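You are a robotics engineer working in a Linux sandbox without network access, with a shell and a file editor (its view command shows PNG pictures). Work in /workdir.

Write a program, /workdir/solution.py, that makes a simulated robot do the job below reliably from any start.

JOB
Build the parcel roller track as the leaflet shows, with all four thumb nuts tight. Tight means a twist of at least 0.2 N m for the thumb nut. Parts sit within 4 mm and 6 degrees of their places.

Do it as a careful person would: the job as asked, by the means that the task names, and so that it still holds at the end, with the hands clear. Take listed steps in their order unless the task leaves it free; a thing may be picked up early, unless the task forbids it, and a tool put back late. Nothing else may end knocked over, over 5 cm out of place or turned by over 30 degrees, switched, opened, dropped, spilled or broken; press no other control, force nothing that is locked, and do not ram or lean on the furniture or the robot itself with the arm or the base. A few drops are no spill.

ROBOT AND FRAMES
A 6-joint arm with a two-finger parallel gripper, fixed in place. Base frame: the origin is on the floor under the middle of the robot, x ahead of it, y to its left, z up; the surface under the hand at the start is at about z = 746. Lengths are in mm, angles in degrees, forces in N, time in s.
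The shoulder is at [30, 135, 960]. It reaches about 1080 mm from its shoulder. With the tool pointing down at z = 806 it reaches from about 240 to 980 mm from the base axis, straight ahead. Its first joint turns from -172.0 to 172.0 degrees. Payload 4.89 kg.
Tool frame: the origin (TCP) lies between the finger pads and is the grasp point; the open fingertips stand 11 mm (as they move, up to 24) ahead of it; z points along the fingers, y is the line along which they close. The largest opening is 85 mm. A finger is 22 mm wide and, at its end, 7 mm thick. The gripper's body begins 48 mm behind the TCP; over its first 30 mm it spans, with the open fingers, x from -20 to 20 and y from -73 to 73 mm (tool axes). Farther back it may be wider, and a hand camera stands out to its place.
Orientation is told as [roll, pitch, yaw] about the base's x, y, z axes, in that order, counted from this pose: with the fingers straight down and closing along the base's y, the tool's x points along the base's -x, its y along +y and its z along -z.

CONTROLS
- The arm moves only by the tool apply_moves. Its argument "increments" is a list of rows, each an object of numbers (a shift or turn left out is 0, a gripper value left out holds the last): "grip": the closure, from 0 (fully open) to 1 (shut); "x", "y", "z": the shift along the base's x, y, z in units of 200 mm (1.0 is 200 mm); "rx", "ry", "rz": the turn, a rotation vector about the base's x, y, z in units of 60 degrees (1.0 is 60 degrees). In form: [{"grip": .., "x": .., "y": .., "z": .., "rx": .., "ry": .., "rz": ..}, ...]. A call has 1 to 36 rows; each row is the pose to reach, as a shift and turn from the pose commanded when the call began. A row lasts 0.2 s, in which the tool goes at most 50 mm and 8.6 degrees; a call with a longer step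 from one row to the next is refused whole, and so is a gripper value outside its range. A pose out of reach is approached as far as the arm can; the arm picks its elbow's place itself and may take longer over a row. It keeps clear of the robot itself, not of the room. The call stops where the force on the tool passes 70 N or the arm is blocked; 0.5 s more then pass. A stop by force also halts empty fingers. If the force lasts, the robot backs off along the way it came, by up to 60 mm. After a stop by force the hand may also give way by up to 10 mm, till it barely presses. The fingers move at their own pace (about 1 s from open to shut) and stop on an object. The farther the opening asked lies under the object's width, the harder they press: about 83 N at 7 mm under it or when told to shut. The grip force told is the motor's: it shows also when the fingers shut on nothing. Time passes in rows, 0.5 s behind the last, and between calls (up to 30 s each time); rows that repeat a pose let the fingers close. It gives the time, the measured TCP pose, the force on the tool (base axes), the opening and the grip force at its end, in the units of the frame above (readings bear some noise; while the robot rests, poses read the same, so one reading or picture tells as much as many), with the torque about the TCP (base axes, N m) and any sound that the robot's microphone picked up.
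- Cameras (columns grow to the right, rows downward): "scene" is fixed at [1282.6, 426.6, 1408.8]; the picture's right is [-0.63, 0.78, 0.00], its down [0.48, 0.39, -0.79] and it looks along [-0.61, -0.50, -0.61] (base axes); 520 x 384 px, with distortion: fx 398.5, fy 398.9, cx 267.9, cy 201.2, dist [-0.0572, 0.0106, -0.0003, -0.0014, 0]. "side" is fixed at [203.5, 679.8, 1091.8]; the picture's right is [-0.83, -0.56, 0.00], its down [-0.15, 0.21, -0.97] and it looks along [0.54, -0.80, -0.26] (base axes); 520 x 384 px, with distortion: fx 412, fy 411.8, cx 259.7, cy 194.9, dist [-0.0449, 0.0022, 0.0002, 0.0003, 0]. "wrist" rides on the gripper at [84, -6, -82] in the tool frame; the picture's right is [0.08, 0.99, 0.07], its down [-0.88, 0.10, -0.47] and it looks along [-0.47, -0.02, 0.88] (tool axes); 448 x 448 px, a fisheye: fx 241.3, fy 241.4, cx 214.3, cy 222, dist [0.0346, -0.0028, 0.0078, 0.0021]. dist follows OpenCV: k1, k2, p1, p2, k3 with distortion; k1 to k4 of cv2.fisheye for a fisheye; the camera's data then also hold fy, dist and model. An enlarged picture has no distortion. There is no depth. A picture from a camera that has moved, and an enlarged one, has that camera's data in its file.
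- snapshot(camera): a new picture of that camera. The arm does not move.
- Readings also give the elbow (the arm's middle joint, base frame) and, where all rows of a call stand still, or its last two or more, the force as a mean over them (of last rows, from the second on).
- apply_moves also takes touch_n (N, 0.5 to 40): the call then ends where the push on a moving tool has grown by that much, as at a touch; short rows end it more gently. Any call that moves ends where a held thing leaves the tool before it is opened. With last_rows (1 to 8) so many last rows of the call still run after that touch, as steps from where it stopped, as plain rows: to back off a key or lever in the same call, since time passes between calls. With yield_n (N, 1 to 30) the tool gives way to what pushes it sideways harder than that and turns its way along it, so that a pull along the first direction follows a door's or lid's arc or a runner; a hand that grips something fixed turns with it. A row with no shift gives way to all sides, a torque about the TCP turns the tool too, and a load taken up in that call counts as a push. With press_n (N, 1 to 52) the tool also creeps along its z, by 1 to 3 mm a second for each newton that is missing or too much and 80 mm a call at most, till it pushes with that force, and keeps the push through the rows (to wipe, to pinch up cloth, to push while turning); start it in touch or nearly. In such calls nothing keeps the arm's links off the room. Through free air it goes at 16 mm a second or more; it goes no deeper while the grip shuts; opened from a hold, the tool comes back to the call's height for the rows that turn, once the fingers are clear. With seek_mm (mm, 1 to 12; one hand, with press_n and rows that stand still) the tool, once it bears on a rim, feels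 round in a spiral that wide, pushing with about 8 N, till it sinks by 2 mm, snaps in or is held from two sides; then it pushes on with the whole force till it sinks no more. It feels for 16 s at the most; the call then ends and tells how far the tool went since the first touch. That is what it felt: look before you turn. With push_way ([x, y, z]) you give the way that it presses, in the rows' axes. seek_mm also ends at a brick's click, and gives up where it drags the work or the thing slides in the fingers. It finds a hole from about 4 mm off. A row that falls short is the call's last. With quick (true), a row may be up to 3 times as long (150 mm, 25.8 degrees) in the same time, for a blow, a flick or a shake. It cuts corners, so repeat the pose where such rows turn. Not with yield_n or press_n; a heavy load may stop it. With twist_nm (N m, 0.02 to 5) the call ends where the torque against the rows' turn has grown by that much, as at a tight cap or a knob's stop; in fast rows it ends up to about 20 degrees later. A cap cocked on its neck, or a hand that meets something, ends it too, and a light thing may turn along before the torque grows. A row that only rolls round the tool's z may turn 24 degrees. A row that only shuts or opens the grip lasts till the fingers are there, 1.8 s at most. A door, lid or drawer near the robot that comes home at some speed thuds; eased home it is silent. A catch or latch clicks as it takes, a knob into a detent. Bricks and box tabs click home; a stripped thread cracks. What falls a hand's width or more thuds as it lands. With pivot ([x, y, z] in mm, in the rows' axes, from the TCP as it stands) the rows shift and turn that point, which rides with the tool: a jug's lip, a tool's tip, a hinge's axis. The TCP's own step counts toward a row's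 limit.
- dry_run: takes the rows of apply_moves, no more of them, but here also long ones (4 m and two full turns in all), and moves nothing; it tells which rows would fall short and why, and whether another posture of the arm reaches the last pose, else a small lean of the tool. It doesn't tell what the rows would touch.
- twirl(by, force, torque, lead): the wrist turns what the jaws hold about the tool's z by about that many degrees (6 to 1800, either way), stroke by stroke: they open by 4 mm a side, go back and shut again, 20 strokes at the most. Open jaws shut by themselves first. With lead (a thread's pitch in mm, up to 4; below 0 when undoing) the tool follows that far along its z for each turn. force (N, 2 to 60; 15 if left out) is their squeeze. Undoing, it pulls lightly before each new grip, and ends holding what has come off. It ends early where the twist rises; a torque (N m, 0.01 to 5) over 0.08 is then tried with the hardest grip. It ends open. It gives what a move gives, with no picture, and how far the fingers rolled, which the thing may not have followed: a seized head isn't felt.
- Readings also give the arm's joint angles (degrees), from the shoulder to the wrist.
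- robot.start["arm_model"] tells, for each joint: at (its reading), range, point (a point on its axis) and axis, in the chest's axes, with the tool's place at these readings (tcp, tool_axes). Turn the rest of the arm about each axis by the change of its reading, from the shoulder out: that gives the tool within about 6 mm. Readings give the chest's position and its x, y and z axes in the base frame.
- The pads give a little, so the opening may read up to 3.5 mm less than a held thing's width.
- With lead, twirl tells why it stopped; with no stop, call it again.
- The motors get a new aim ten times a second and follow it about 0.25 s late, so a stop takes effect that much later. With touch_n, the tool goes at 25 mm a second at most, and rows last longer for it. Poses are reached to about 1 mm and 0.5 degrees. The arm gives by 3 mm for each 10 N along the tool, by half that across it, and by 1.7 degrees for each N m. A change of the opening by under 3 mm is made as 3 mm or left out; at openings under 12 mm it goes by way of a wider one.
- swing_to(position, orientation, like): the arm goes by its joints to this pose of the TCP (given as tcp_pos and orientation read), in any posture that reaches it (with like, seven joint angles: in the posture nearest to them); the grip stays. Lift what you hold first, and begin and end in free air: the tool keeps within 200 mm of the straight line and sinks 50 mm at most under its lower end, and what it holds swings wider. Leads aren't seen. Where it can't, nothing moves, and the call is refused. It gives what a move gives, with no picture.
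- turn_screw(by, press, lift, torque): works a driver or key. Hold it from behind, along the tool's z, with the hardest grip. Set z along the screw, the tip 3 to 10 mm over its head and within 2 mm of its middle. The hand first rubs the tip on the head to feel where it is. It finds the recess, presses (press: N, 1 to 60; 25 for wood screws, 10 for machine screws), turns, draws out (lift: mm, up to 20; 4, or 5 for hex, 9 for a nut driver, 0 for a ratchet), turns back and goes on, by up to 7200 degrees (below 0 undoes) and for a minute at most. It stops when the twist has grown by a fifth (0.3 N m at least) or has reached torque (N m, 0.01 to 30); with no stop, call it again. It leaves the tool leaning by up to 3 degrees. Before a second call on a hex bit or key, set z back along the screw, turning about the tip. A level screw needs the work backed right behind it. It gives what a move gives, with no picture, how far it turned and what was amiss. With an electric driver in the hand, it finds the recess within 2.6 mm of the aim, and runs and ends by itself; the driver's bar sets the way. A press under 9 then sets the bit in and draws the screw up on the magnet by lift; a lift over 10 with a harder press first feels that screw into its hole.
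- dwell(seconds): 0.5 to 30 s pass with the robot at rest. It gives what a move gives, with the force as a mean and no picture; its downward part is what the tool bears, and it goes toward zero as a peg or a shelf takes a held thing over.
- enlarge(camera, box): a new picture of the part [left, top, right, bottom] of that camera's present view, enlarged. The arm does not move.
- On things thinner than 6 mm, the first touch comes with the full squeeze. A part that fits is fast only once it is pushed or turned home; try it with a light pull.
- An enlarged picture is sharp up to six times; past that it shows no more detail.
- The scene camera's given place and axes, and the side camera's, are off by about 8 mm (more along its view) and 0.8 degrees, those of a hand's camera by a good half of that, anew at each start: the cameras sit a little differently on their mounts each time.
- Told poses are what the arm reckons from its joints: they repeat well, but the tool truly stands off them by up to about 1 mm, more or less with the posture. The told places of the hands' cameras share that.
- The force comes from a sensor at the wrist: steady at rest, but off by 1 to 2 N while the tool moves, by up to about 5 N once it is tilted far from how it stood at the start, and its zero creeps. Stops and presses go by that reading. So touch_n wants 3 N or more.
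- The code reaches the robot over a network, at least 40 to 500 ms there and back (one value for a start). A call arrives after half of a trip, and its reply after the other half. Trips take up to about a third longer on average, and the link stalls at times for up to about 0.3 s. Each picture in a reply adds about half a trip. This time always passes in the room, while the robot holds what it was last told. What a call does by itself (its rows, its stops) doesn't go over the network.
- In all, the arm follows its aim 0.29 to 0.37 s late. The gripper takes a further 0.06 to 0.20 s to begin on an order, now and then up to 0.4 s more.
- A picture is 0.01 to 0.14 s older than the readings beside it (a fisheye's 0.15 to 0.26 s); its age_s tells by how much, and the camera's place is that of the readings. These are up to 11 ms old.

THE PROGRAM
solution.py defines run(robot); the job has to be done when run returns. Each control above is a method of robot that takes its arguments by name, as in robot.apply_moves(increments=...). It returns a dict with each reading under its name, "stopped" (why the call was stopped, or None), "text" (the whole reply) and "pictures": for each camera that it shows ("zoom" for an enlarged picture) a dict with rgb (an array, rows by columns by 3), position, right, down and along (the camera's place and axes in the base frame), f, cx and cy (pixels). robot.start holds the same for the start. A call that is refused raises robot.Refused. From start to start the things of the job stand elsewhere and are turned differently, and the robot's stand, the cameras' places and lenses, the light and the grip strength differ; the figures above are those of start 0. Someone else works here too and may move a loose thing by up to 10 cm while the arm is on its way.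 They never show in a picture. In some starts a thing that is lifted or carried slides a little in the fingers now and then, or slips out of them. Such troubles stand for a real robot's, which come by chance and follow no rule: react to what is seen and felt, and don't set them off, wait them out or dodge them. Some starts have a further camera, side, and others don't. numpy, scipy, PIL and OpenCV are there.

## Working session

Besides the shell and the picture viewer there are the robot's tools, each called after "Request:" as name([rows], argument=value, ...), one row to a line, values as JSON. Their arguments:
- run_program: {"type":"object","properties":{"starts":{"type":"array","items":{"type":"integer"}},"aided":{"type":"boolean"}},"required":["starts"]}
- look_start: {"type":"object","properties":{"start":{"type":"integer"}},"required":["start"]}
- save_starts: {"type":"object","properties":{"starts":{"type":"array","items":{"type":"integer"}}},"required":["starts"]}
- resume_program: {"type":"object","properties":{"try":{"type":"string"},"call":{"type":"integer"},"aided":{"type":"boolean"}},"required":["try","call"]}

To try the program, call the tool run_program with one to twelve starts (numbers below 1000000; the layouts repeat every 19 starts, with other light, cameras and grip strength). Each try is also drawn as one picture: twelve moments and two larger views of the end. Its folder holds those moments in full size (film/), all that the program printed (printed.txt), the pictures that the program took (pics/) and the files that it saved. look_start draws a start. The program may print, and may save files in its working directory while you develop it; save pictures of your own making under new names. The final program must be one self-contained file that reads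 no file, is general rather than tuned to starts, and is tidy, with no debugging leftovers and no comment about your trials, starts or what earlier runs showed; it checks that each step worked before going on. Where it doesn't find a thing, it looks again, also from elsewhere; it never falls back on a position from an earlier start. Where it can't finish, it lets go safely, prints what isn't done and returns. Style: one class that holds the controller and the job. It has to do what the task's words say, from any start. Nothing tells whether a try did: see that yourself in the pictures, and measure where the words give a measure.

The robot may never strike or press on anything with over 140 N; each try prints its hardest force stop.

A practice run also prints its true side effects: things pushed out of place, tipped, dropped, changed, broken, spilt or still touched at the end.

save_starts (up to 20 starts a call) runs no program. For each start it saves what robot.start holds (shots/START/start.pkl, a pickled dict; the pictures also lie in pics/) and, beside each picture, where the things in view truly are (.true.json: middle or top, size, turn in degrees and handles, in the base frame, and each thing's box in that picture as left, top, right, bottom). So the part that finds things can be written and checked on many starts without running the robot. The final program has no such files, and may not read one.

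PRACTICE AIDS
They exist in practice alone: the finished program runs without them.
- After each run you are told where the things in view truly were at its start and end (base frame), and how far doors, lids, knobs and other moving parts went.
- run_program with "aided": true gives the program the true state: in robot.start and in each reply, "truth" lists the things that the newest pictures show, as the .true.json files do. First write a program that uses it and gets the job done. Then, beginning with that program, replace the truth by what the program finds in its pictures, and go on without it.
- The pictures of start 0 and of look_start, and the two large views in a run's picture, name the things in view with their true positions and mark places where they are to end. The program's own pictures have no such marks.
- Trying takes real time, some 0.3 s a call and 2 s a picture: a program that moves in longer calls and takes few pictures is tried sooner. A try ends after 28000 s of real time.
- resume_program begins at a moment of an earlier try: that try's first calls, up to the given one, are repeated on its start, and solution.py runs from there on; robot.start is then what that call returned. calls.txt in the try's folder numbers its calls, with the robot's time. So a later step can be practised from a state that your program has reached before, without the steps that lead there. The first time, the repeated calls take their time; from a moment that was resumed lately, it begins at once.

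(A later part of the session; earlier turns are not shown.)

Request:
run_program(starts=[0,7,9,10,18])

```text
start 0: the program ran to its end; ended at 1017 s after 472 calls; force stops 0; side effects: none; picture: runs/017_start0/film.png
truly, at the start (base frame, mm): track frame middle [694.0, -120.0, 786.0], turned 91.0 degrees; steel roller middle [554.0, 167.0, 768.0], turned 14.0 degrees; steel roller middle [595.0, 178.0, 768.0], turned 14.0 degrees; steel roller middle [678.0, 199.0, 768.0], turned 14.0 degrees; steel roller middle [719.0, 209.0, 768.0], turned 14.0 degrees; steel roller middle [761.0, 219.0, 768.0], turned 14.0 degrees; steel roller middle [637.0, 188.0, 768.0], turned 14.0 degrees; brake roller middle [802.0, 230.0, 768.0], turned 14.0 degrees; steel roller middle [843.0, 240.0, 768.0], turned 14.0 degrees; spacer middle [523.0, -560.0, 778.0], turned 177.0 degrees; spacer middle [566.0, -573.0, 778.0], turned -164.0 degrees; spacer middle [604.0, -543.0, 778.0], turned -171.0 degrees; spacer middle [656.0, -555.0, 778.0], turned -16.0 degrees; guide rail middle [689.0, -350.0, 769.0], turned -1.0 degrees; guide rail middle [650.0, -434.0, 769.0], turned 172.0 degrees; end stop middle [773.0, -546.0, 789.0], turned 93.0 degrees
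truly, at the end (base frame, mm): track frame middle [694.0, -120.0, 786.0], turned 91.0 degrees; steel roller middle [698.0, -288.0, 780.0], turned 91.0 degrees; steel roller middle [697.0, -203.0, 780.0], turned 91.0 degrees; steel roller middle [694.0, -118.0, 780.0], turned 91.0 degrees; steel roller middle [693.0, -74.0, 780.0], turned -89.0 degrees; steel roller middle [691.0, 11.0, 780.0], turned 92.0 degrees; steel roller middle [696.0, -159.0, 780.0], turned -89.0 degrees; brake roller middle [692.0, -32.0, 780.0], turned 92.0 degrees; steel roller middle [698.0, -245.0, 780.0], turned 91.0 degrees; spacer middle [772.0, -1.0, 778.0], turned -101.0 degrees; spacer middle [617.0, -239.0, 778.0], turned -103.0 degrees; spacer middle [611.0, -6.0, 778.0], turned -110.0 degrees; spacer middle [779.0, -234.0, 778.0], turned 30.0 degrees; guide rail middle [689.0, -350.0, 769.0], turned -1.0 degrees; guide rail middle [713.0, -93.0, 799.0], turned -137.0 degrees; end stop middle [690.0, 51.0, 795.0], turned 91.0 degrees
Setback: the guide rail isn't where it was seen.
Setback: the guide rail isn't in its place.
Setback: the guide rail has slipped out of the fingers.
Setback: the fingers can't get at the guide rail.
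Setback: the fingers can't get at the guide rail.
Setback: the fingers can't get at the guide rail.
Setback: the fingers can't get at the guide rail.
Setback: the fingers can't get at the guide rail.
Setback: the fingers can't get at the guide rail.
Setback: the fingers can't get at the guide rail.
Stopped: a guide rail couldn't be fitted. Not done: 1 x guide rail, 4 x thumb nut

start 7: the program ran to its end; ended at 1440 s after 929 calls; force stops 0; side effects: none; picture: runs/017_start7/film.png
truly, at the start (base frame, mm): track frame middle [764.0, 73.0, 785.0], turned -74.0 degrees; steel roller middle [692.0, 405.0, 768.0], turned -154.0 degrees; steel roller middle [540.0, 332.0, 768.0], turned 26.0 degrees; steel roller middle [502.0, 314.0, 768.0], turned 26.0 degrees; steel roller middle [654.0, 387.0, 768.0], turned 26.0 degrees; steel roller middle [578.0, 350.0, 768.0], turned -154.0 degrees; steel roller middle [731.0, 423.0, 768.0], turned 26.0 degrees; brake roller middle [616.0, 368.0, 768.0], turned 26.0 degrees; steel roller middle [769.0, 442.0, 768.0], turned 26.0 degrees; spacer middle [629.0, -363.0, 770.0], turned 91.0 degrees; spacer middle [721.0, -370.0, 778.0], turned -80.0 degrees; spacer middle [776.0, -393.0, 778.0], turned 32.0 degrees; spacer middle [900.0, -303.0, 778.0], turned 6.0 degrees; guide rail middle [759.0, -174.0, 769.0], turned -152.0 degrees; guide rail middle [762.0, -273.0, 769.0], turned -157.0 degrees; end stop middle [909.0, -331.0, 789.0], turned 111.0 degrees
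truly, at the end (base frame, mm): track frame middle [764.0, 73.0, 785.0], turned -74.0 degrees; steel roller middle [766.0, 71.0, 780.0], turned -74.0 degrees; steel roller middle [753.0, 111.0, 780.0], turned 106.0 degrees; steel roller middle [740.0, 151.0, 780.0], turned 106.0 degrees; steel roller middle [800.0, -52.0, 780.0], turned 106.0 degrees; steel roller middle [776.0, 30.0, 780.0], turned -74.0 degrees; steel roller middle [728.0, 192.0, 780.0], turned 106.0 degrees; brake roller middle [788.0, -11.0, 780.0], turned 106.0 degrees; steel roller middle [716.0, 232.0, 780.0], turned 106.0 degrees; spacer middle [719.0, -60.0, 778.0], turned 123.0 degrees; spacer middle [873.0, -15.0, 778.0], turned -16.0 degrees; spacer middle [809.0, 207.0, 778.0], turned 96.0 degrees; spacer middle [654.0, 162.0, 778.0], turned 52.0 degrees; guide rail middle [880.0, 109.0, 789.0], turned 132.0 degrees; guide rail middle [675.0, 55.0, 790.0], turned -174.0 degrees; end stop middle [810.0, -89.0, 795.0], turned 106.0 degrees
Setback: the spacer doesn't go into its place.
Setback: the guide rail isn't in its place.
Setback: the guide rail has slipped out of the fingers.
Setback: the guide rail has slipped out of the fingers.
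Setback: the guide rail doesn't go into its place.
Setback: the guide rail doesn't go into its place.
Setback: the guide rail doesn't go into its place.
Setback: the guide rail doesn't go into its place.
Setback: the guide rail doesn't go into its place.
Setback: the guide rail doesn't go into its place.
Setback: the guide rail doesn't go into its place.
Stopped: a guide rail couldn't be fitted. Not done: 1 x guide rail, 4 x thumb nut

start 9: the program ran to its end; ended at 1914 s after 1030 calls; force stops 0; side effects: none; picture: runs/017_start9/film.png
truly, at the start (base frame, mm): track frame middle [814.0, 57.0, 788.0], turned -61.0 degrees; steel roller middle [545.0, 351.0, 770.0], turned 8.0 degrees; steel roller middle [627.0, 370.0, 770.0], turned 9.0 degrees; steel roller middle [670.0, 369.0, 770.0], turned 8.0 degrees; steel roller middle [711.0, 375.0, 770.0], turned -172.0 degrees; steel roller middle [753.0, 381.0, 770.0], turned 8.0 degrees; steel roller middle [795.0, 387.0, 770.0], turned 8.0 degrees; brake roller middle [587.0, 357.0, 770.0], turned 8.0 degrees; steel roller middle [836.0, 392.0, 770.0], turned 8.0 degrees; spacer middle [622.0, -298.0, 772.0], turned -115.0 degrees; spacer middle [742.0, -398.0, 780.0], turned -170.0 degrees; spacer middle [697.0, -437.0, 780.0], turned -24.0 degrees; spacer middle [868.0, -290.0, 780.0], turned -21.0 degrees; guide rail middle [780.0, -210.0, 771.0], turned -167.0 degrees; guide rail middle [793.0, -273.0, 771.0], turned -161.0 degrees; end stop middle [927.0, -341.0, 791.0], turned 103.0 degrees
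truly, at the end (base frame, mm): track frame middle [812.0, 56.0, 788.0], turned -63.0 degrees; steel roller middle [872.0, -58.0, 782.0], turned -63.0 degrees; steel roller middle [832.0, 17.0, 782.0], turned -63.0 degrees; steel roller middle [794.0, 91.0, 782.0], turned -63.0 degrees; steel roller middle [813.0, 54.0, 782.0], turned 117.0 degrees; steel roller middle [775.0, 129.0, 782.0], turned -63.0 degrees; steel roller middle [756.0, 166.0, 782.0], turned -63.0 degrees; brake roller middle [852.0, -21.0, 782.0], turned -63.0 degrees; steel roller middle [737.0, 203.0, 782.0], turned -63.0 degrees; spacer middle [793.0, -83.0, 780.0], turned -40.0 degrees; spacer middle [936.0, -9.0, 780.0], turned -95.0 degrees; spacer middle [831.0, 195.0, 780.0], turned 49.0 degrees; spacer middle [688.0, 122.0, 780.0], turned 37.0 degrees; guide rail middle [780.0, -210.0, 771.0], turned -167.0 degrees; guide rail middle [741.0, 20.0, 809.0], turned 117.0 degrees; end stop middle [890.0, -93.0, 797.0], turned 117.0 degrees
Setback: the steel roller isn't where it was seen.
Setback: the spacer doesn't go into its place.
Setback: the spacer doesn't go into its place.
Setback: the guide rail isn't in its place.
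Setback: the guide rail isn't in its place.
Setback: the fingers met something beside the thumb nut.
Setback: the fingers met something beside the thumb nut.
Setback: the fingers met something beside the thumb nut.
Setback: the fingers met something beside the thumb nut.
The roller track is built, with all four thumb nuts tight.

start 10: the program ran to its end; ended at 1353 s after 815 calls; force stops 0; side effects: none; picture: runs/017_start10/film.png
truly, at the start (base frame, mm): track frame middle [671.0, 32.0, 797.0], turned -88.0 degrees; steel roller middle [558.0, 398.0, 780.0], turned -14.0 degrees; steel roller middle [596.0, 388.0, 780.0], turned -14.0 degrees; steel roller middle [674.0, 369.0, 780.0], turned 166.0 degrees; steel roller middle [712.0, 359.0, 780.0], turned -14.0 degrees; steel roller middle [751.0, 349.0, 780.0], turned -14.0 degrees; steel roller middle [635.0, 379.0, 780.0], turned -14.0 degrees; brake roller middle [790.0, 339.0, 780.0], turned -14.0 degrees; steel roller middle [828.0, 329.0, 780.0], turned -14.0 degrees; spacer middle [501.0, -376.0, 790.0], turned -165.0 degrees; spacer middle [487.0, -412.0, 790.0], turned 60.0 degrees; spacer middle [544.0, -342.0, 790.0], turned 73.0 degrees; spacer middle [583.0, -397.0, 790.0], turned 150.0 degrees; guide rail middle [626.0, -219.0, 776.0], turned -170.0 degrees; guide rail middle [595.0, -299.0, 781.0], turned 176.0 degrees; end stop middle [691.0, -428.0, 800.0], turned 84.0 degrees
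truly, at the end (base frame, mm): track frame middle [672.0, 35.0, 797.0], turned -88.0 degrees; steel roller middle [666.0, 192.0, 792.0], turned -88.0 degrees; steel roller middle [668.0, 152.0, 792.0], turned -88.0 degrees; steel roller middle [671.0, 72.0, 792.0], turned 92.0 degrees; steel roller middle [676.0, -88.0, 792.0], turned -88.0 degrees; steel roller middle [672.0, -8.0, 792.0], turned -88.0 degrees; steel roller middle [669.0, 112.0, 792.0], turned -88.0 degrees; brake roller middle [675.0, -48.0, 792.0], turned -88.0 degrees; steel roller middle [672.0, 32.0, 792.0], turned -88.0 degrees; spacer middle [600.0, -77.0, 790.0], turned -103.0 degrees; spacer middle [592.0, 141.0, 790.0], turned 121.0 degrees; spacer middle [752.0, -72.0, 790.0], turned 119.0 degrees; spacer middle [745.0, 147.0, 790.0], turned -148.0 degrees; guide rail middle [627.0, -221.0, 776.0], turned -170.0 degrees; guide rail middle [749.0, 36.0, 827.0], turned 92.0 degrees; end stop middle [677.0, -125.0, 806.0], turned 92.0 degrees
Setback: the end stop isn't where it was seen.
Setback: the guide rail isn't in its place.
Setback: the fingers can't get at the guide rail.
Setback: the guide rail doesn't go into its place.
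Setback: the guide rail doesn't go into its place.
Setback: the guide rail doesn't go into its place.
Setback: the guide rail doesn't go into its place.
Setback: the guide rail doesn't go into its place.
Setback: the guide rail doesn't go into its place.
Setback: the guide rail doesn't go into its place.
Setback: the guide rail doesn't go into its place.
Stopped: a guide rail couldn't be fitted. Not done: 2 x guide rail, 4 x thumb nut

start 18: the program ran to its end; ended at 1129 s after 619 calls; force stops 0; side effects: none; picture: runs/017_start18/film.png
truly, at the start (base frame, mm): track frame middle [577.0, -249.0, 782.0], turned -112.0 degrees; steel roller middle [586.0, 46.0, 765.0], turned 169.0 degrees; steel roller middle [548.0, 53.0, 765.0], turned -11.0 degrees; steel roller middle [625.0, 39.0, 765.0], turned -11.0 degrees; steel roller middle [664.0, 31.0, 765.0], turned -11.0 degrees; steel roller middle [703.0, 24.0, 765.0], turned -11.0 degrees; steel roller middle [741.0, 17.0, 765.0], turned -11.0 degrees; brake roller middle [509.0, 60.0, 765.0], turned 169.0 degrees; steel roller middle [780.0, 9.0, 765.0], turned -11.0 degrees; spacer middle [313.0, -577.0, 775.0], turned 122.0 degrees; spacer middle [294.0, -649.0, 753.0], turned 169.0 degrees; spacer middle [389.0, -604.0, 775.0], turned -21.0 degrees; spacer middle [449.0, -620.0, 775.0], turned 101.0 degrees; guide rail middle [502.0, -466.0, 766.0], turned 167.0 degrees; guide rail middle [463.0, -531.0, 766.0], turned 162.0 degrees; end stop middle [535.0, -642.0, 785.0], turned 72.0 degrees
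truly, at the end (base frame, mm): track frame middle [577.0, -249.0, 782.0], turned -112.0 degrees; steel roller middle [532.0, -361.0, 777.0], turned 68.0 degrees; steel roller middle [562.0, -288.0, 777.0], turned -112.0 degrees; steel roller middle [620.0, -141.0, 777.0], turned -112.0 degrees; steel roller middle [591.0, -214.0, 777.0], turned -112.0 degrees; steel roller middle [577.0, -251.0, 777.0], turned -112.0 degrees; steel roller middle [605.0, -177.0, 777.0], turned -112.0 degrees; brake roller middle [547.0, -325.0, 777.0], turned 68.0 degrees; steel roller middle [634.0, -104.0, 777.0], turned -112.0 degrees; spacer middle [607.0, -377.0, 775.0], turned -170.0 degrees; spacer middle [294.0, -649.0, 753.0], turned 169.0 degrees; spacer middle [547.0, -121.0, 775.0], turned 33.0 degrees; spacer middle [686.0, -176.0, 775.0], turned 153.0 degrees; guide rail middle [502.0, -466.0, 766.0], turned 167.0 degrees; guide rail middle [463.0, -531.0, 766.0], turned 162.0 degrees; end stop middle [519.0, -395.0, 791.0], turned 68.0 degrees
Setback: the spacer doesn't go into its place.
Setback: the spacer isn't where it was seen.
Setback: the spacer isn't where it was seen.
Setback: the spacer isn't where it was seen.
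Setback: the spacer isn't where it was seen.
Setback: the spacer isn't where it was seen.
Setback: the spacer isn't where it was seen.
Setback: the spacer isn't where it was seen.
Setback: the spacer isn't where it was seen.
Setback: the spacer isn't where it was seen.
Setback: the spacer isn't where it was seen.
Stopped: a spacer couldn't be fitted. Not done: 1 x spacer, 2 x guide rail, 4 x thumb nut
```

```bash
cd /workdir && awk '/STEP 13/,0' runs/017_start10/log.txt | head -48 | cut -c1-190
```

```text
STEP 13 put_in ('guide rail', (0, 80, 61), 0)
#322 t608 go<travel<look_from 8r d[55.8, -177.3, 34.0]  p[651.6, -254.9, 916.7] o[-20.1, -0.2, -3.9] F[-0.9, 0.4, 0.9] T[-0.01, -0.19, 0.04] w85.0 g0.1 
#324 t611 go<travel<examine 6r d[-56.2, -44.2, -36.9]  p[595.8, -298.7, 879.9] o[-0.1, -0.2, -3.9] F[-0.6, 0.6, 1.5] T[-0.07, -0.08, 0.0] w85.0 g0.1 
   best/1:pin_down141 guide rail m0.88 sc0.75 at[595.4, -300.4, 780.8] d[0.36, -1.61, 1.04] a[1.0, 0.0, -0.2]
   fit:pin_down142 guide rail m0.88 sc0.75 at[595.3, -300.4, 780.7] d[-0.11, -0.08, -0.11] a[0.0, 0.0, 0.0]
   fit:examine143 guide rail m1.00 sc0.00 at[595.2, -300.3, 780.5] d[-0.09, 0.14, -0.25] a[0.0, 0.0, -0.0]
#326 t613 go<travel<reach_for 4r d[0.0, -1.7, -0.1]  p[595.2, -300.9, 879.6] o[-0.1, -0.2, -3.9] F[-0.8, 0.7, 0.8] T[-0.1, -0.1, -0.02] w37.1 g0.1 
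#327 t614 go<settle<reach_for 4r d[0.0, 0.1, -28.2]  p[595.1, -300.5, 851.2] o[0.0, -0.1, -3.9] F[-0.7, -0.1, 0.5] T[0.02, -0.11, 0.02] w37.1 g0.2 
#328 t618 feel<reach_for<fetch 12r d[0.1, 0.0, -50.8] {'touch_n': 5} p[595.1, -300.7, 800.7] o[0.0, -0.1, -3.9] F[-1.3, 1.1, 0.7] T[-0.15, -0.19, 0.01] w37.1 g0.0 
#329 t620 grip<fetch<put_in 2r d[0.0, 0.0, 0.0]  p[595.1, -300.7, 800.9] o[0.0, -0.1, -3.9] F[-0.4, 0.4, 0.7] T[-0.01, -0.3, 0.03] w32.4 g86.4 
#330 t622 go<fetch<put_in 6r d[-0.0, -0.0, 50.9]  p[595.2, -300.6, 851.5] o[0.0, -0.1, -3.9] F[-0.8, 0.3, -1.6] T[-0.03, -0.1, -0.04] w32.4 g86.9 
#331 t625 go<travel<insert 15r d[25.5, 333.0, 33.8]  p[620.6, 32.8, 885.2] o[0.1, 0.4, -87.9] F[-1.3, -0.3, -0.7] T[0.04, -0.19, 0.0] w32.4 g86.7 
#332 t628 go<travel<insert 7r d[125.9, 5.3, 1.6]  p[746.6, 37.8, 887.0] o[0.2, 0.0, -88.0] F[-1.2, 1.2, -1.4] T[-0.17, -0.15, 0.01] w32.4 g86.9 
   fit:sight_held144 guide rail m0.96 sc0.00 at[746.7, 38.0, 866.9] d[0.15, 0.08, 0.28] a[-0.0, -0.1, 0.0]
   fit:sight_frame145 frame m0.97 sc0.00 at[671.3, 34.9, 759.1] d[0.67, -0.22, -0.0] a[0.0, 0.0, -0.2]
#335 t630 go<insert<put_in 5r d[0.6, -0.6, -24.8]  p[747.4, 37.3, 862.2] o[0.2, 0.0, -88.0] F[-1.1, 0.5, -0.6] T[-0.07, -0.16, 0.01] w32.4 g86.9 
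#336 t632 go<settle<insert 4r d[-0.1, -0.0, -0.0]  p[747.4, 37.3, 862.2] o[0.2, 0.0, -88.0] F[-1.0, 0.6, -0.5] T[-0.08, -0.15, 0.02] w32.4 g86.6 
#337 t634 feel<insert<put_in 7r d[-0.1, -0.0, -8.0] {'touch_n': 4} p[747.5, 37.4, 854.0] o[-0.2, 0.3, -88.0] F[-0.2, 0.6, -0.4] T[-0.07, -0.02, 0.0] w32.4 g86.3 
#338 t636 feel<insert<put_in 5r d[0.0, 0.0, -18.0] {'touch_n': 5} p[747.5, 37.1, 837.1] o[-0.1, 0.0, -88.0] F[-0.8, 0.6, 1.0] T[-0.28, -0.16, 0.03] w32.4 g86.7 
#339 t637 grip<let_go<put_in 2r d[0.0, 0.0, 0.0]  p[747.5, 37.2, 836.0] o[-0.1, 0.0, -88.0] F[-1.5, 0.3, 1.5] T[-0.02, -0.21, 0.02] w37.1 g0.0 
#340 t639 go<let_go<put_in 6r d[0.0, 0.0, 60.0]  p[747.3, 37.1, 896.0] o[-0.2, 0.0, -88.0] F[-0.9, 0.5, 0.8] T[-0.08, -0.12, -0.03] w37.1 g0.1 
   fit:sight_frame146 frame m0.53 sc0.00 at[671.2, 35.2, 759.1] d[-0.11, 0.27, -0.0] a[-0.0, 0.0, 0.1]
#342 t644 go<travel<look_from 16r d[-3.4, -0.1, 199.1]  p[743.8, 37.3, 1095.0] o[0.0, 7.9, 2.7] F[-0.1, 0.4, 0.8] T[-0.03, -0.02, 0.01] w37.1 g0.0 
   fit:spot_frame147 frame m0.25 sc0.00 at[648.7, -25.4, 759.1] d[5.55, -0.8, -0.01] a[0.0, 0.0, 2.4]
   fit:spot_frame148 frame m0.27 sc0.00 at[648.7, -22.7, 759.1] d[5.53, 1.89, -0.01] a[0.0, 0.0, 2.3]
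   fit:is_seated149 guide rail m0.10 sc0.00 at[723.5, -21.4, 817.0] d[-1.07, -1.27, -0.02] a[-0.0, -0.0, 0.4]
#345 t646 go<travel<look_from 7r d[35.0, -10.7, -141.5]  p[778.4, 26.5, 953.9] o[-20.1, -0.1, -1.6] F[-1.1, 0.0, 1.6] T[0.09, -0.2, 0.07] w85.0 g0.0 
#347 t650 go<travel<look_from 10r d[-32.0, -98.2, 6.9]  p[746.8, -71.2, 960.9] o[19.7, -11.8, -1.4] F[-0.9, 0.7, 0.9] T[-0.15, -0.03, -0.1] w85.0 g0.0 
   best/1:pin_down150 guide rail m0.12 sc0.00 at[726.3, -23.1, 817.3] d[1.66, -3.03, 0.27] a[1.4, 0.8, 1.1]
   best/29:pin_down151 guide rail m0.27 sc0.00 at[723.8, -26.5, 803.5] d[-2.44, -3.32, -13.81] a[-2.7, 11.4, -1.3]
   fit:examine152 guide rail m0.40 sc0.00 at[723.8, -26.5, 803.5] d[-0.02, -0.04, 0.03] a[0.0, -0.0, -0.0]
PRINT Setback: the guide rail isn't in its place.
#349 t654 go<travel<look_from 9r d[50.3, 47.9, 64.3]  p[797.1, -23.7, 1024.9] o[0.2, 8.2, -1.7] F[-1.2, 0.2, 0.3] T[0.0, -0.18, -0.01] w85.0 g0.0 
   fit:scan153 guide rail m0.65 sc0.74 at[748.5, 31.2, 778.1] d[0.51, -0.6, -1.65] a[-0.0, -0.0, -0.4]
#354 t658 go<travel<look_from 7r d[1.2, 112.6, -80.6]  p[798.3, 88.9, 944.8] o[-20.0, -0.2, 2.9] F[-1.4, -0.2, 1.1] T[0.07, -0.26, 0.05] w85.0 g0.1 
#356 t661 go<travel<look_from 10r d[-24.2, -100.5, 6.8]  p[774.1, -11.7, 951.1] o[19.9, -11.7, 3.1] F[-0.8, 0.4, 1.3] T[-0.14, -0.01, -0.05] w85.0 g0.1 
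   best/1:pin_down154 guide rail m0.85 sc0.83 at[747.4, 37.2, 816.9] d[-0.56, -1.05, 9.16] a[0.0, -1.4, -0.4]
   fit:examine155 guide rail m0.70 sc0.00 at[747.6, 37.3, 816.7] d[0.21, 0.14, -0.16] a[0.0, 0.0, -0.0]
#358 t667 go<travel<look_from 17r d[-74.7, -11.8, -37.6]  p[699.1, -23.9, 913.4] o[20.1, -0.2, -87.7] F[-0.1, 1.1, 0.6] T[-0.15, 0.03, -0.08] w85.0 g0.1 
#360 t670 go<travel<examine 6r d[49.2, 54.8, -34.0]  p[747.9, 31.4, 879.4] o[0.0, -0.1, -88.0] F[-1.7, 0.7, 0.5] T[-0.09, -0.23, -0.02] w85.0 g0.0 
   best/1:pin_down156 guide rail m0.55 sc0.74 at[750.4, 31.4, 773.4] d[1.95, 0.16, -4.66] a[-0.1, -0.3, -0.0]
   best/29:pin_down157 guide rail m0.79 sc0.74 at[744.6, 34.2, 800.8] d[-5.8, 2.77, 27.43] a[0.4, -14.9, 0.0]
   fit:examine158 guide rail m1.00 sc0.00 at[744.3, 34.2, 800.9] d[-0.34, -0.01, 0.06] a[-0.0, 0.0, -0.0]
PRINT Setback: the fingers can't get at the guide rail.
#362 t676 go<travel<look_from 7r d[-50.0, -48.8, 73.0]  p[698.4, -17.3, 952.4] o[20.0, -0.2, -88.0] F[0.0, 1.4, 1.2] T[-0.2, 0.06, -0.09] w85.0 g0.0 
#364 t678 go<travel<examine 6r d[48.6, 54.6, -72.0]  p[746.9, 37.5, 880.4] o[1.4, 0.0, -88.0] F[-0.9, 0.1, 0.9] T[-0.02, -0.15, 0.0] w85.0 g0.1 
   best/1:pin_down159 guide rail m0.79 sc0.83 at[747.5, 37.3, 816.4] d[0.08, 0.19, -0.47] a[0.1, 1.4, -0.0]
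   fit:pin_down160 guide rail m0.79 sc0.83 at[747.5, 37.4, 816.4] d[-0.01, 0.09, 0.02] a[0.0, 0.0, -0.0]
```

View /workdir/runs/017_start9/film.png

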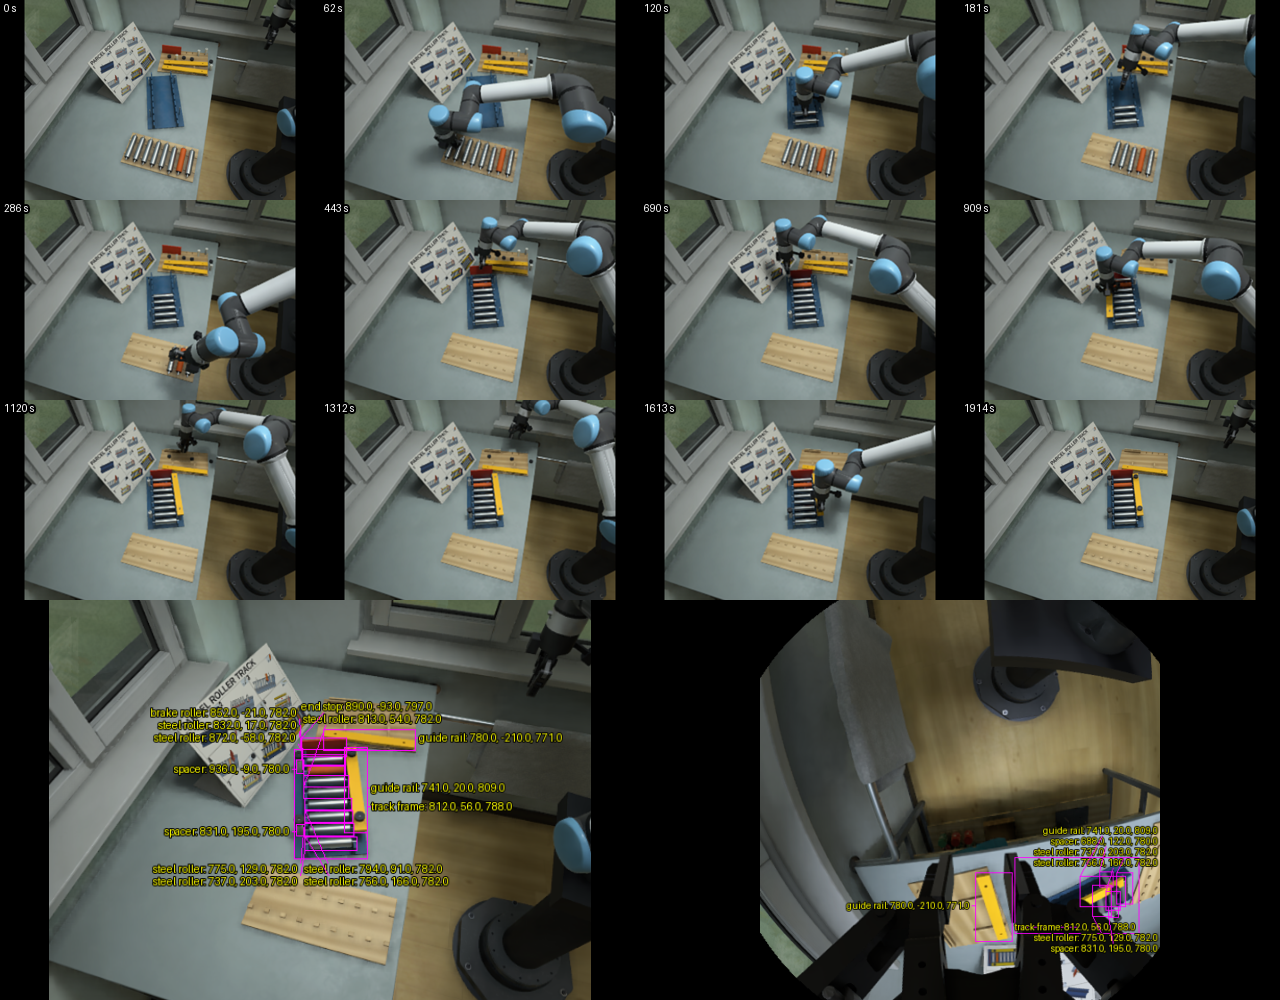

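```bash
cd /workdir && cat > ctx.sh <<'E'
#!/bin/sh
# ctx.sh run pattern nth before after
n=$(grep -n "$2" runs/$1/log.txt | sed -n "$3p" | cut -d: -f1)
sed -n "$((n-$4)),$((n+$5))p" runs/$1/log.txt | sed -e 's/ T\[[^]]*\]//' -e 's/ g[0-9.]* / /' -e 's/, /,/g' -e 's/go<travel</gt</' | cut -c1-170
E
chmod +x ctx.sh; ./ctx.sh 017_start0 PRINT 1 7 12; echo; ./ctx.sh 017_start9 PRINT 1 7 22; echo; ./ctx.sh 017_start10 PRINT 1 7 8
```

```text
#349 t772 gt<look_from 18r d[132.5,618.7,-0.0]  p[588.6,-96.2,1012.2] o[0.2,8.1,-9.8] F[0.6,0.1,-0.2] w85.2 
#354 t777 gt<look_from 8r d[177.4,-30.8,-0.1]  p[766.0,-127.0,1011.6] o[0.2,8.1,-9.8] F[0.5,-0.3,0.0] w85.2 
   fit:scan138 guide rail m0.09 sc0.75 at[785.4,-99.4,766.3] d[1.69,0.08,0.21] a[-0.0,-0.0,0.5]
#359 t784 gt<look_from 7r d[77.6,76.2,-110.9]  p[843.6,-50.1,901.4] o[-20.0,0.1,-7.2] F[0.5,-0.6,0.4] w85.2 
#361 t788 gt<look_from 10r d[-42.2,-95.2,11.8]  p[801.7,-146.3,912.6] o[20.1,-12.0,-7.3] F[0.8,1.6,-1.0] w85.2 
   best/1:pin_down139 guide rail m0.70 sc0.75 at[777.5,-109.8,794.5] d[-7.89,-10.41,28.18] a[-4.9,-0.6,-2.1]
   fit:examine140 guide rail m0.49 sc0.00 at[777.7,-109.8,794.5] d[0.16,0.01,0.05] a[0.0,-0.0,-0.0]
PRINT Setback: the guide rail isn't where it was seen.
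#363 t791 gt<look_from 8r d[47.7,32.2,99.1]  p[849.5,-113.6,1012.2] o[-0.2,7.9,-8.1] F[0.3,-0.1,0.2] w85.2 
   fit:scan141 guide rail m0.00 sc0.75 at[775.1,-136.0,766.1] d[0.0,0.0,0.0] a[0.0,0.0,0.0]
#368 t798 gt<look_from 6r d[-13.6,23.5,-111.3]  p[836.0,-90.1,901.0] o[-19.9,-0.2,-9.8] F[1.0,-0.4,1.1] w85.2 
#370 t802 gt<look_from 10r d[-46.9,-92.9,11.9]  p[788.9,-183.2,913.0] o[19.8,-12.0,-9.9] F[0.7,1.1,-1.1] w85.2 
   best/1:pin_down142 guide rail m0.00 sc0.75 at[775.1,-136.0,766.1] d[0.0,0.0,0.0] a[0.0,0.0,0.0]
   best/29:pin_down143 guide rail m0.66 sc0.75 at[775.8,-118.0,799.5] d[0.76,18.0,33.42] a[3.9,-1.7,-1.1]
   fit:examine144 guide rail m0.53 sc0.00 at[775.8,-117.9,799.6] d[-0.01,0.13,0.12] a[0.0,0.0,-0.0]
#372 t809 gt<reach_for 17r d[-15.3,89.1,-39.8]  p[773.4,-93.8,872.9] o[2.0,3.7,-88.7] F[0.7,-0.2,-0.5] w39.6 
#373 t811 go<settle<reach_for 4r d[0.1,-0.1,-22.7]  p[773.6,-94.0,850.6] o[2.0,3.7,-88.7] F[0.2,0.1,-0.1] w39.6 
#374 t814 feel<reach_for<fetch 7r d[1.0,-0.0,-29.9] {'touch_n': 5} p[774.5,-94.4,819.9] o[2.0,3.7,-88.7] F[0.5,0.1,0.1] w39.6 
#375 t816 grip<fetch<put_in 2r d[0.0,0.0,0.0]  p[774.5,-94.5,820.1] o[1.6,4.0,-88.7] F[0.1,0.2,0.2] w34.5 
#376 t818 go<fetch<put_in 5r d[-1.0,-0.0,29.8]  p[773.9,-94.2,850.2] o[1.7,4.1,-88.7] F[0.8,0.2,-1.8] w34.5 

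STEP 6 put_in ('steel roller',(129.0,0,34),90)
#168 t321 gt<look_from 16r d[-272.3,402.0,46.4]  p[563.6,419.3,906.3] o[-20.0,0.1,32.3] F[0.4,-1.2,-0.2] w85.1 
#170 t325 gt<look_from 10r d[29.0,-101.4,7.1]  p[592.6,317.6,913.5] o[19.8,-12.1,32.3] F[-0.3,1.9,-1.0] w85.1 
   best/1:pin_down77 steel roller m0.40 sc0.75 at[549.2,351.7,769.1] d[-2.39,0.64,1.17] a[1.1,0.2,2.0]
   best/29:pin_down78 steel roller m0.44 sc0.75 at[548.2,351.2,769.3] d[-1.01,-0.47,0.26] a[0.0,0.0,-0.9]
   fit:pin_down79 steel roller m0.39 sc0.75 at[548.0,351.4,769.8] d[-0.16,0.16,0.53] a[0.0,0.0,-0.2]
   fit:examine80 steel roller m0.32 sc0.00 at[548.0,351.3,769.9] d[0.0,-0.04,0.08] a[0.0,0.0,-0.0]
PRINT Setback: the steel roller isn't where it was seen.
#172 t329 gt<look_from 9r d[11.4,70.1,104.5]  p[603.2,388.0,1018.0] o[-0.1,8.2,32.5] F[0.0,0.7,-0.4] w85.1 
   fit:scan81 steel roller m0.77 sc0.73 at[545.6,351.0,769.8] d[-0.69,-0.19,0.58] a[-0.0,-0.0,0.0]
#177 t338 gt<look_from 14r d[-115.2,2.1,-109.6]  p[488.7,390.0,909.0] o[-20.0,0.0,97.8] F[-0.4,0.0,-0.9] w85.1 
#179 t341 gt<examine 6r d[57.1,-39.0,-35.6]  p[545.9,350.9,872.9] o[0.0,-0.2,98.2] F[-0.2,0.7,-1.3] w85.1 
   best/1:pin_down82 steel roller m0.89 sc0.73 at[545.8,350.8,770.5] d[0.23,-0.21,0.72] a[-0.2,-0.0,-0.1]
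   fit:pin_down83 steel roller m0.88 sc0.73 at[545.9,350.8,770.4] d[0.02,0.0,-0.06] a[-0.0,-0.0,0.0]
   fit:examine84 steel roller m0.83 sc0.00 at[545.8,350.7,770.4] d[-0.1,-0.04,-0.02] a[0.0,0.0,0.0]
#181 t345 gt<reach_for 5r d[0.2,-0.2,0.0]  p[545.9,351.0,872.9] o[0.0,-0.2,98.2] F[0.3,0.7,-1.1] w31.4 
#182 t346 go<settle<reach_for 4r d[-0.0,-0.1,-29.3]  p[546.2,350.9,843.4] o[0.0,-0.2,98.2] F[-0.1,0.6,-0.3] w31.4 
#183 t350 feel<reach_for<fetch 12r d[-0.1,-0.0,-54.5] {'touch_n': 5} p[546.2,350.8,789.1] o[0.0,-0.2,98.2] F[-0.1,0.3,-0.3] w31.4 
#184 t351 grip<fetch<put_in 2r d[0.0,0.0,0.0]  p[546.1,350.8,789.2] o[-0.2,0.3,98.2] F[-0.2,0.5,-0.9] w27.5 
#185 t354 go<fetch<put_in 6r d[0.0,0.0,54.5]  p[545.6,350.9,843.8] o[-0.2,0.3,98.2] F[-0.5,0.7,-2.3] w27.5 
#186 t358 gt<insert 16r d[329.9,-407.7,43.1]  p[875.8,-57.0,886.7] o[0.2,0.1,28.7] F[0.3,0.4,-2.4] w27.5 
   fit:sight_held85 steel roller m0.92 sc0.00 at[875.6,-57.2,867.6] d[0.19,-0.14,0.4] a[-0.0,-0.5,0.0]
   fit:sight_frame86 frame m0.92 sc0.00 at[813.8,56.3,748.2] d[-0.15,0.06,0.01] a[-0.0,0.0,-0.0]
#189 t360 go<insert<put_in 5r d[0.0,0.4,-66.6]  p[875.6,-56.6,819.8] o[0.2,0.6,28.2] F[0.2,0.6,-2.5] w27.5 
#190 t362 go<settle<insert 4r d[0.0,0.0,0.1]  p[875.6,-56.6,819.9] o[0.2,0.6,28.2] F[0.4,0.3,-2.6] w27.5 
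#191 t364 feel<insert<put_in 6r d[0.0,0.0,-7.9] {'touch_n': 4} p[876.2,-56.9,812.1] o[-0.3,0.7,28.7] F[0.2,0.8,-1.6] w27.5 
#192 t366 feel<insert<put_in 4r d[0.0,0.0,-12.0] {'touch_n': 5} p[876.3,-56.6,801.3] o[-0.3,0.4,28.7] F[-0.9,0.4,1.5] w27.5 
#193 t368 grip<let_go<put_in 2r d[0.0,0.0,0.0]  p[876.2,-56.9,800.4] o[-0.3,0.4,28.7] F[-0.3,-0.2,-0.4] w31.7 
#194 t370 go<let_go<put_in 6r d[0.0,0.0,60.0]  p[876.2,-56.7,860.1] o[-0.3,0.4,28.7] F[0.0,0.3,-1.4] w31.7 
   fit:sight_frame87 frame m0.87 sc0.00 at[813.7,56.0,748.2] d[-0.04,-0.23,0.01] a[-0.0,0.0,0.0]

=== saved 8p call 207
STEP 8 put_in ('end stop',(168.0,0,49),90)
#208 t372 gt<look_from 12r d[58.2,-336.5,65.1]  p[732.3,-384.2,935.0] o[-20.0,0.2,-7.3] F[-2.1,1.2,0.1] w85.0 
#210 t374 gt<examine 6r d[-58.7,-40.8,-55.4]  p[674.0,-425.0,879.7] o[0.0,0.1,-7.6] F[-1.1,0.9,0.2] w85.0 
   best/1:pin_down95 end stop m0.45 sc0.68 at[672.1,-424.9,800.0] d[-1.47,0.19,1.64] a[1.0,0.6,1.1]
   best/29:pin_down96 end stop m0.53 sc0.68 at[680.2,-428.4,799.0] d[8.05,-3.51,-0.91] a[-4.5,-0.8,0.0]
   fit:examine97 end stop m0.44 sc0.00 at[680.2,-428.4,799.1] d[-0.0,-0.0,0.02] a[0.0,-0.0,0.0]
PRINT Setback: the end stop isn't where it was seen.
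#212 t378 gt<look_from 7r d[35.1,-23.2,152.9]  p[709.3,-448.1,1032.3] o[-0.2,-0.2,-32.2] F[-0.6,-0.1,-0.4] w85.0 
   fit:scan98 end stop m0.71 sc0.88 at[692.2,-427.6,796.8] d[-0.12,-1.21,-2.36] a[0.0,-0.0,-0.5]
#217 t382 gt<look_from 9r d[41.5,62.1,-99.0]  p[750.5,-386.1,933.9] o[-20.0,-0.1,-7.1] F[-1.2,-0.2,0.5] w85.0 
#219 t384 gt<examine 6r d[-58.2,-41.5,-54.1]  p[691.9,-427.4,879.7] o[0.0,0.0,-6.7] F[-0.7,0.1,0.6] w85.0 
   best/1:pin_down99 end stop m0.60 sc0.88 at[691.6,-427.6,799.7] d[-0.62,0.03,2.82] a[-0.1,0.1,0.3]
   best/29:pin_down100 end stop m0.71 sc0.88 at[690.6,-429.4,800.3] d[-1.05,-1.82,0.65] a[-3.3,1.4,0.0]
   fit:examine101 end stop m0.62 sc0.00 at[690.5,-429.4,800.3] d[-0.04,0.02,0.03] a[-0.0,-0.0,0.0]
#221 t387 gt<reach_for 4r d[-0.4,2.3,2.4]  p[692.3,-425.5,881.9] o[-3.5,1.3,-6.5] F[-1.5,1.3,0.5] w13.7 
```

```bash
cd /workdir && ls runs/017_start0/pics | sed -n '1,6p;200,204p'; grep -n "STEP\|fit:scan\|PRINT" runs/017_start0/log.txt | cut -c1-110 | sed -n '1,60p'; ./ctx.sh 017_start0 "STEP 14" 1 0 14
```

```text
000_scene.json
000_scene.png
000_side.json
000_side.png
000_wrist.json
000_wrist.png
327_zoom.png
336_zoom.json
336_zoom.png
337_zoom.json
337_zoom.png
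14:STEP 0 put_in ('steel roller', (-165.0, 0, 34), 90)
16:   fit:scan6 steel roller m0.77 sc0.85 at[843.7, 239.1, 767.1] d[-0.12, 1.01, 0.84] a[-0.0, -0.0, 0.3]
17:   fit:scan7 steel roller m0.80 sc0.83 at[554.5, 167.0, 766.5] d[0.34, 1.28, 0.27] a[-0.0, -0.0, 0.4]
18:   fit:scan8 steel roller m0.71 sc0.83 at[720.6, 206.9, 762.0] d[0.48, 0.46, -4.21] a[-0.0, -0.0, 0.3]
19:   fit:scan9 steel roller m0.68 sc0.83 at[595.5, 176.6, 765.0] d[0.6, 0.33, -1.23] a[0.0, 0.0, 0.3]
20:   fit:scan10 steel roller m0.49 sc0.82 at[762.4, 217.4, 762.2] d[0.05, 0.36, -4.05] a[0.0, 0.0, 0.4]
21:   fit:scan11 steel roller m0.74 sc0.82 at[637.0, 187.8, 766.5] d[-0.09, 0.99, 0.29] a[-0.0, -0.0, 0.3]
22:   fit:scan12 steel roller m0.60 sc0.81 at[678.7, 196.2, 762.1] d[0.85, 0.35, -4.14] a[0.0, 0.0, 0.3]
23:   fit:scan13 brake roller m0.76 sc0.85 at[802.5, 228.8, 766.5] d[-0.52, 1.25, 0.32] a[-0.0, -0.0, 0.3]
47:STEP 1 put_in ('steel roller', (-123.0, 0, 34), 90)
71:STEP 2 put_in ('steel roller', (-81.0, 0, 34), 90)
95:STEP 3 put_in ('steel roller', (-39.0, 0, 34), 90)
119:STEP 4 put_in ('steel roller', (3.0, 0, 34), 90)
144:STEP 5 put_in ('steel roller', (45.0, 0, 34), 90)
168:STEP 6 put_in ('steel roller', (129.0, 0, 34), 90)
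193:STEP 7 put_in ('brake roller', (87.0, 0, 34), 90)
217:STEP 8 put_in ('end stop', (168.0, 0, 49), 90)
219:   fit:scan80 end stop m0.76 sc0.71 at[773.3, -548.0, 786.6] d[-0.7, -0.63, -0.9] a[-0.0, 0.0, -0.4]
220:   fit:scan81 spacer m0.79 sc0.91 at[655.7, -555.9, 777.3] d[-0.03, 0.62, 0.93] a[0.0, 0.0, -0.0]
221:   fit:scan82 spacer m0.57 sc0.91 at[603.4, -544.3, 776.2] d[-0.3, 0.24, -0.13] a[-0.0, -0.0, 0.0]
222:   fit:scan83 spacer m0.60 sc0.89 at[522.4, -560.7, 776.9] d[0.28, -0.16, 0.54] a[-0.0, -0.0, 0.0]
223:   fit:scan84 spacer m0.57 sc0.88 at[565.4, -574.5, 776.0] d[0.09, -0.35, -0.33] a[-0.0, 0.0, -0.0]
224:   fit:scan85 guide rail m0.97 sc0.85 at[650.1, -435.3, 768.0] d[1.45, 0.32, 1.94] a[0.0, -0.0, 1.3]
225:   fit:scan86 thumb nut m0.54 sc0.88 at[757.7, -512.1, 759.7] d[0.37, -0.38, -0.4] a[0.0, 0.0, -0.0]
226:   fit:scan87 thumb nut m0.54 sc0.87 at[538.8, -516.3, 760.3] d[-0.07, 0.24, 0.19] a[0.0, -0.0, 0.0]
227:   fit:scan88 thumb nut m0.54 sc0.84 at[586.0, -513.0, 760.0] d[-0.09, 0.32, -0.13] a[0.0, -0.0, 0.0]
228:   fit:scan89 thumb nut m0.90 sc0.84 at[653.5, -516.5, 761.2] d[0.19, 0.09, 1.02] a[0.0, -0.0, -0.0]
251:STEP 9 put_in ('spacer', (-115, -80, 32), 0)
275:STEP 10 put_in ('spacer', (115, -80, 32), 0)
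298:STEP 11 put_in ('spacer', (-115, 80, 32), 0)
321:STEP 12 put_in ('spacer', (115, 80, 32), 0)
345:STEP 13 put_in ('guide rail', (0, -80, 61), 0)
386:STEP 14 put_in ('guide rail', (0, 80, 61), 0)
393:   fit:scan138 guide rail m0.09 sc0.75 at[785.4, -99.4, 766.3] d[1.69, 0.08, 0.21] a[-0.0, -0.0, 0.5]
398:PRINT Setback: the guide rail isn't where it was seen.
400:   fit:scan141 guide rail m0.00 sc0.75 at[775.1, -136.0, 766.1] d[0.0, 0.0, 0.0] a[0.0, 0.0, 0.0]
432:PRINT Setback: the guide rail isn't in its place.
434:   fit:scan155 guide rail m0.66 sc0.74 at[613.1, -127.9, 790.1] d[3.43, 6.36, 23.97] a[-0.0, 0.0, -1.0]
487:PRINT Setback: the guide rail has slipped out of the fingers.
489:   fit:scan187 guide rail m0.45 sc0.79 at[688.2, -348.2, 767.7] d[-0.73, 0.53, 1.56] a[-0.0, 0.0, 0.4]
494:PRINT Setback: the fingers can't get at the guide rail.
499:PRINT Setback: the fingers can't get at the guide rail.
505:PRINT Setback: the fingers can't get at the guide rail.
511:PRINT Setback: the fingers can't get at the guide rail.
516:PRINT Setback: the fingers can't get at the guide rail.
521:PRINT Setback: the fingers can't get at the guide rail.
526:PRINT Setback: the fingers can't get at the guide rail.
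527:PRINT Stopped: a guide rail couldn't be fitted. Not done: 1 x guide rail, 4 x thumb nut
STEP 14 put_in ('guide rail',(0,80,61),0)
#329 t739 gt<look_from 15r d[-254.2,-429.4,123.3]  p[521.2,-547.6,1011.4] o[-0.1,7.9,-47.2] F[0.5,0.0,-0.1] w85.2 
#334 t748 gt<look_from 23r d[349.6,806.3,7.5]  p[871.3,258.6,1019.8] o[-0.1,0.0,16.3] F[0.9,-0.1,-0.3] w85.2 
#339 t754 gt<look_from 11r d[-297.9,81.5,-7.5]  p[573.3,339.9,1011.6] o[-0.2,8.0,30.1] F[1.2,-0.4,0.0] w85.2 
#344 t764 gt<look_from 28r d[-117.0,-1054.7,0.1]  p[456.2,-714.8,1012.1] o[0.2,7.9,-34.8] F[0.7,0.3,-0.1] w85.2 
#349 t772 gt<look_from 18r d[132.5,618.7,-0.0]  p[588.6,-96.2,1012.2] o[0.2,8.1,-9.8] F[0.6,0.1,-0.2] w85.2 
#354 t777 gt<look_from 8r d[177.4,-30.8,-0.1]  p[766.0,-127.0,1011.6] o[0.2,8.1,-9.8] F[0.5,-0.3,0.0] w85.2 
   fit:scan138 guide rail m0.09 sc0.75 at[785.4,-99.4,766.3] d[1.69,0.08,0.21] a[-0.0,-0.0,0.5]
#359 t784 gt<look_from 7r d[77.6,76.2,-110.9]  p[843.6,-50.1,901.4] o[-20.0,0.1,-7.2] F[0.5,-0.6,0.4] w85.2 
#361 t788 gt<look_from 10r d[-42.2,-95.2,11.8]  p[801.7,-146.3,912.6] o[20.1,-12.0,-7.3] F[0.8,1.6,-1.0] w85.2 
   best/1:pin_down139 guide rail m0.70 sc0.75 at[777.5,-109.8,794.5] d[-7.89,-10.41,28.18] a[-4.9,-0.6,-2.1]
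   fit:examine140 guide rail m0.49 sc0.00 at[777.7,-109.8,794.5] d[0.16,0.01,0.05] a[0.0,-0.0,-0.0]
PRINT Setback: the guide rail isn't where it was seen.
#363 t791 gt<look_from 8r d[47.7,32.2,99.1]  p[849.5,-113.6,1012.2] o[-0.2,7.9,-8.1] F[0.3,-0.1,0.2] w85.2 
   fit:scan141 guide rail m0.00 sc0.75 at[775.1,-136.0,766.1] d[0.0,0.0,0.0] a[0.0,0.0,0.0]
```

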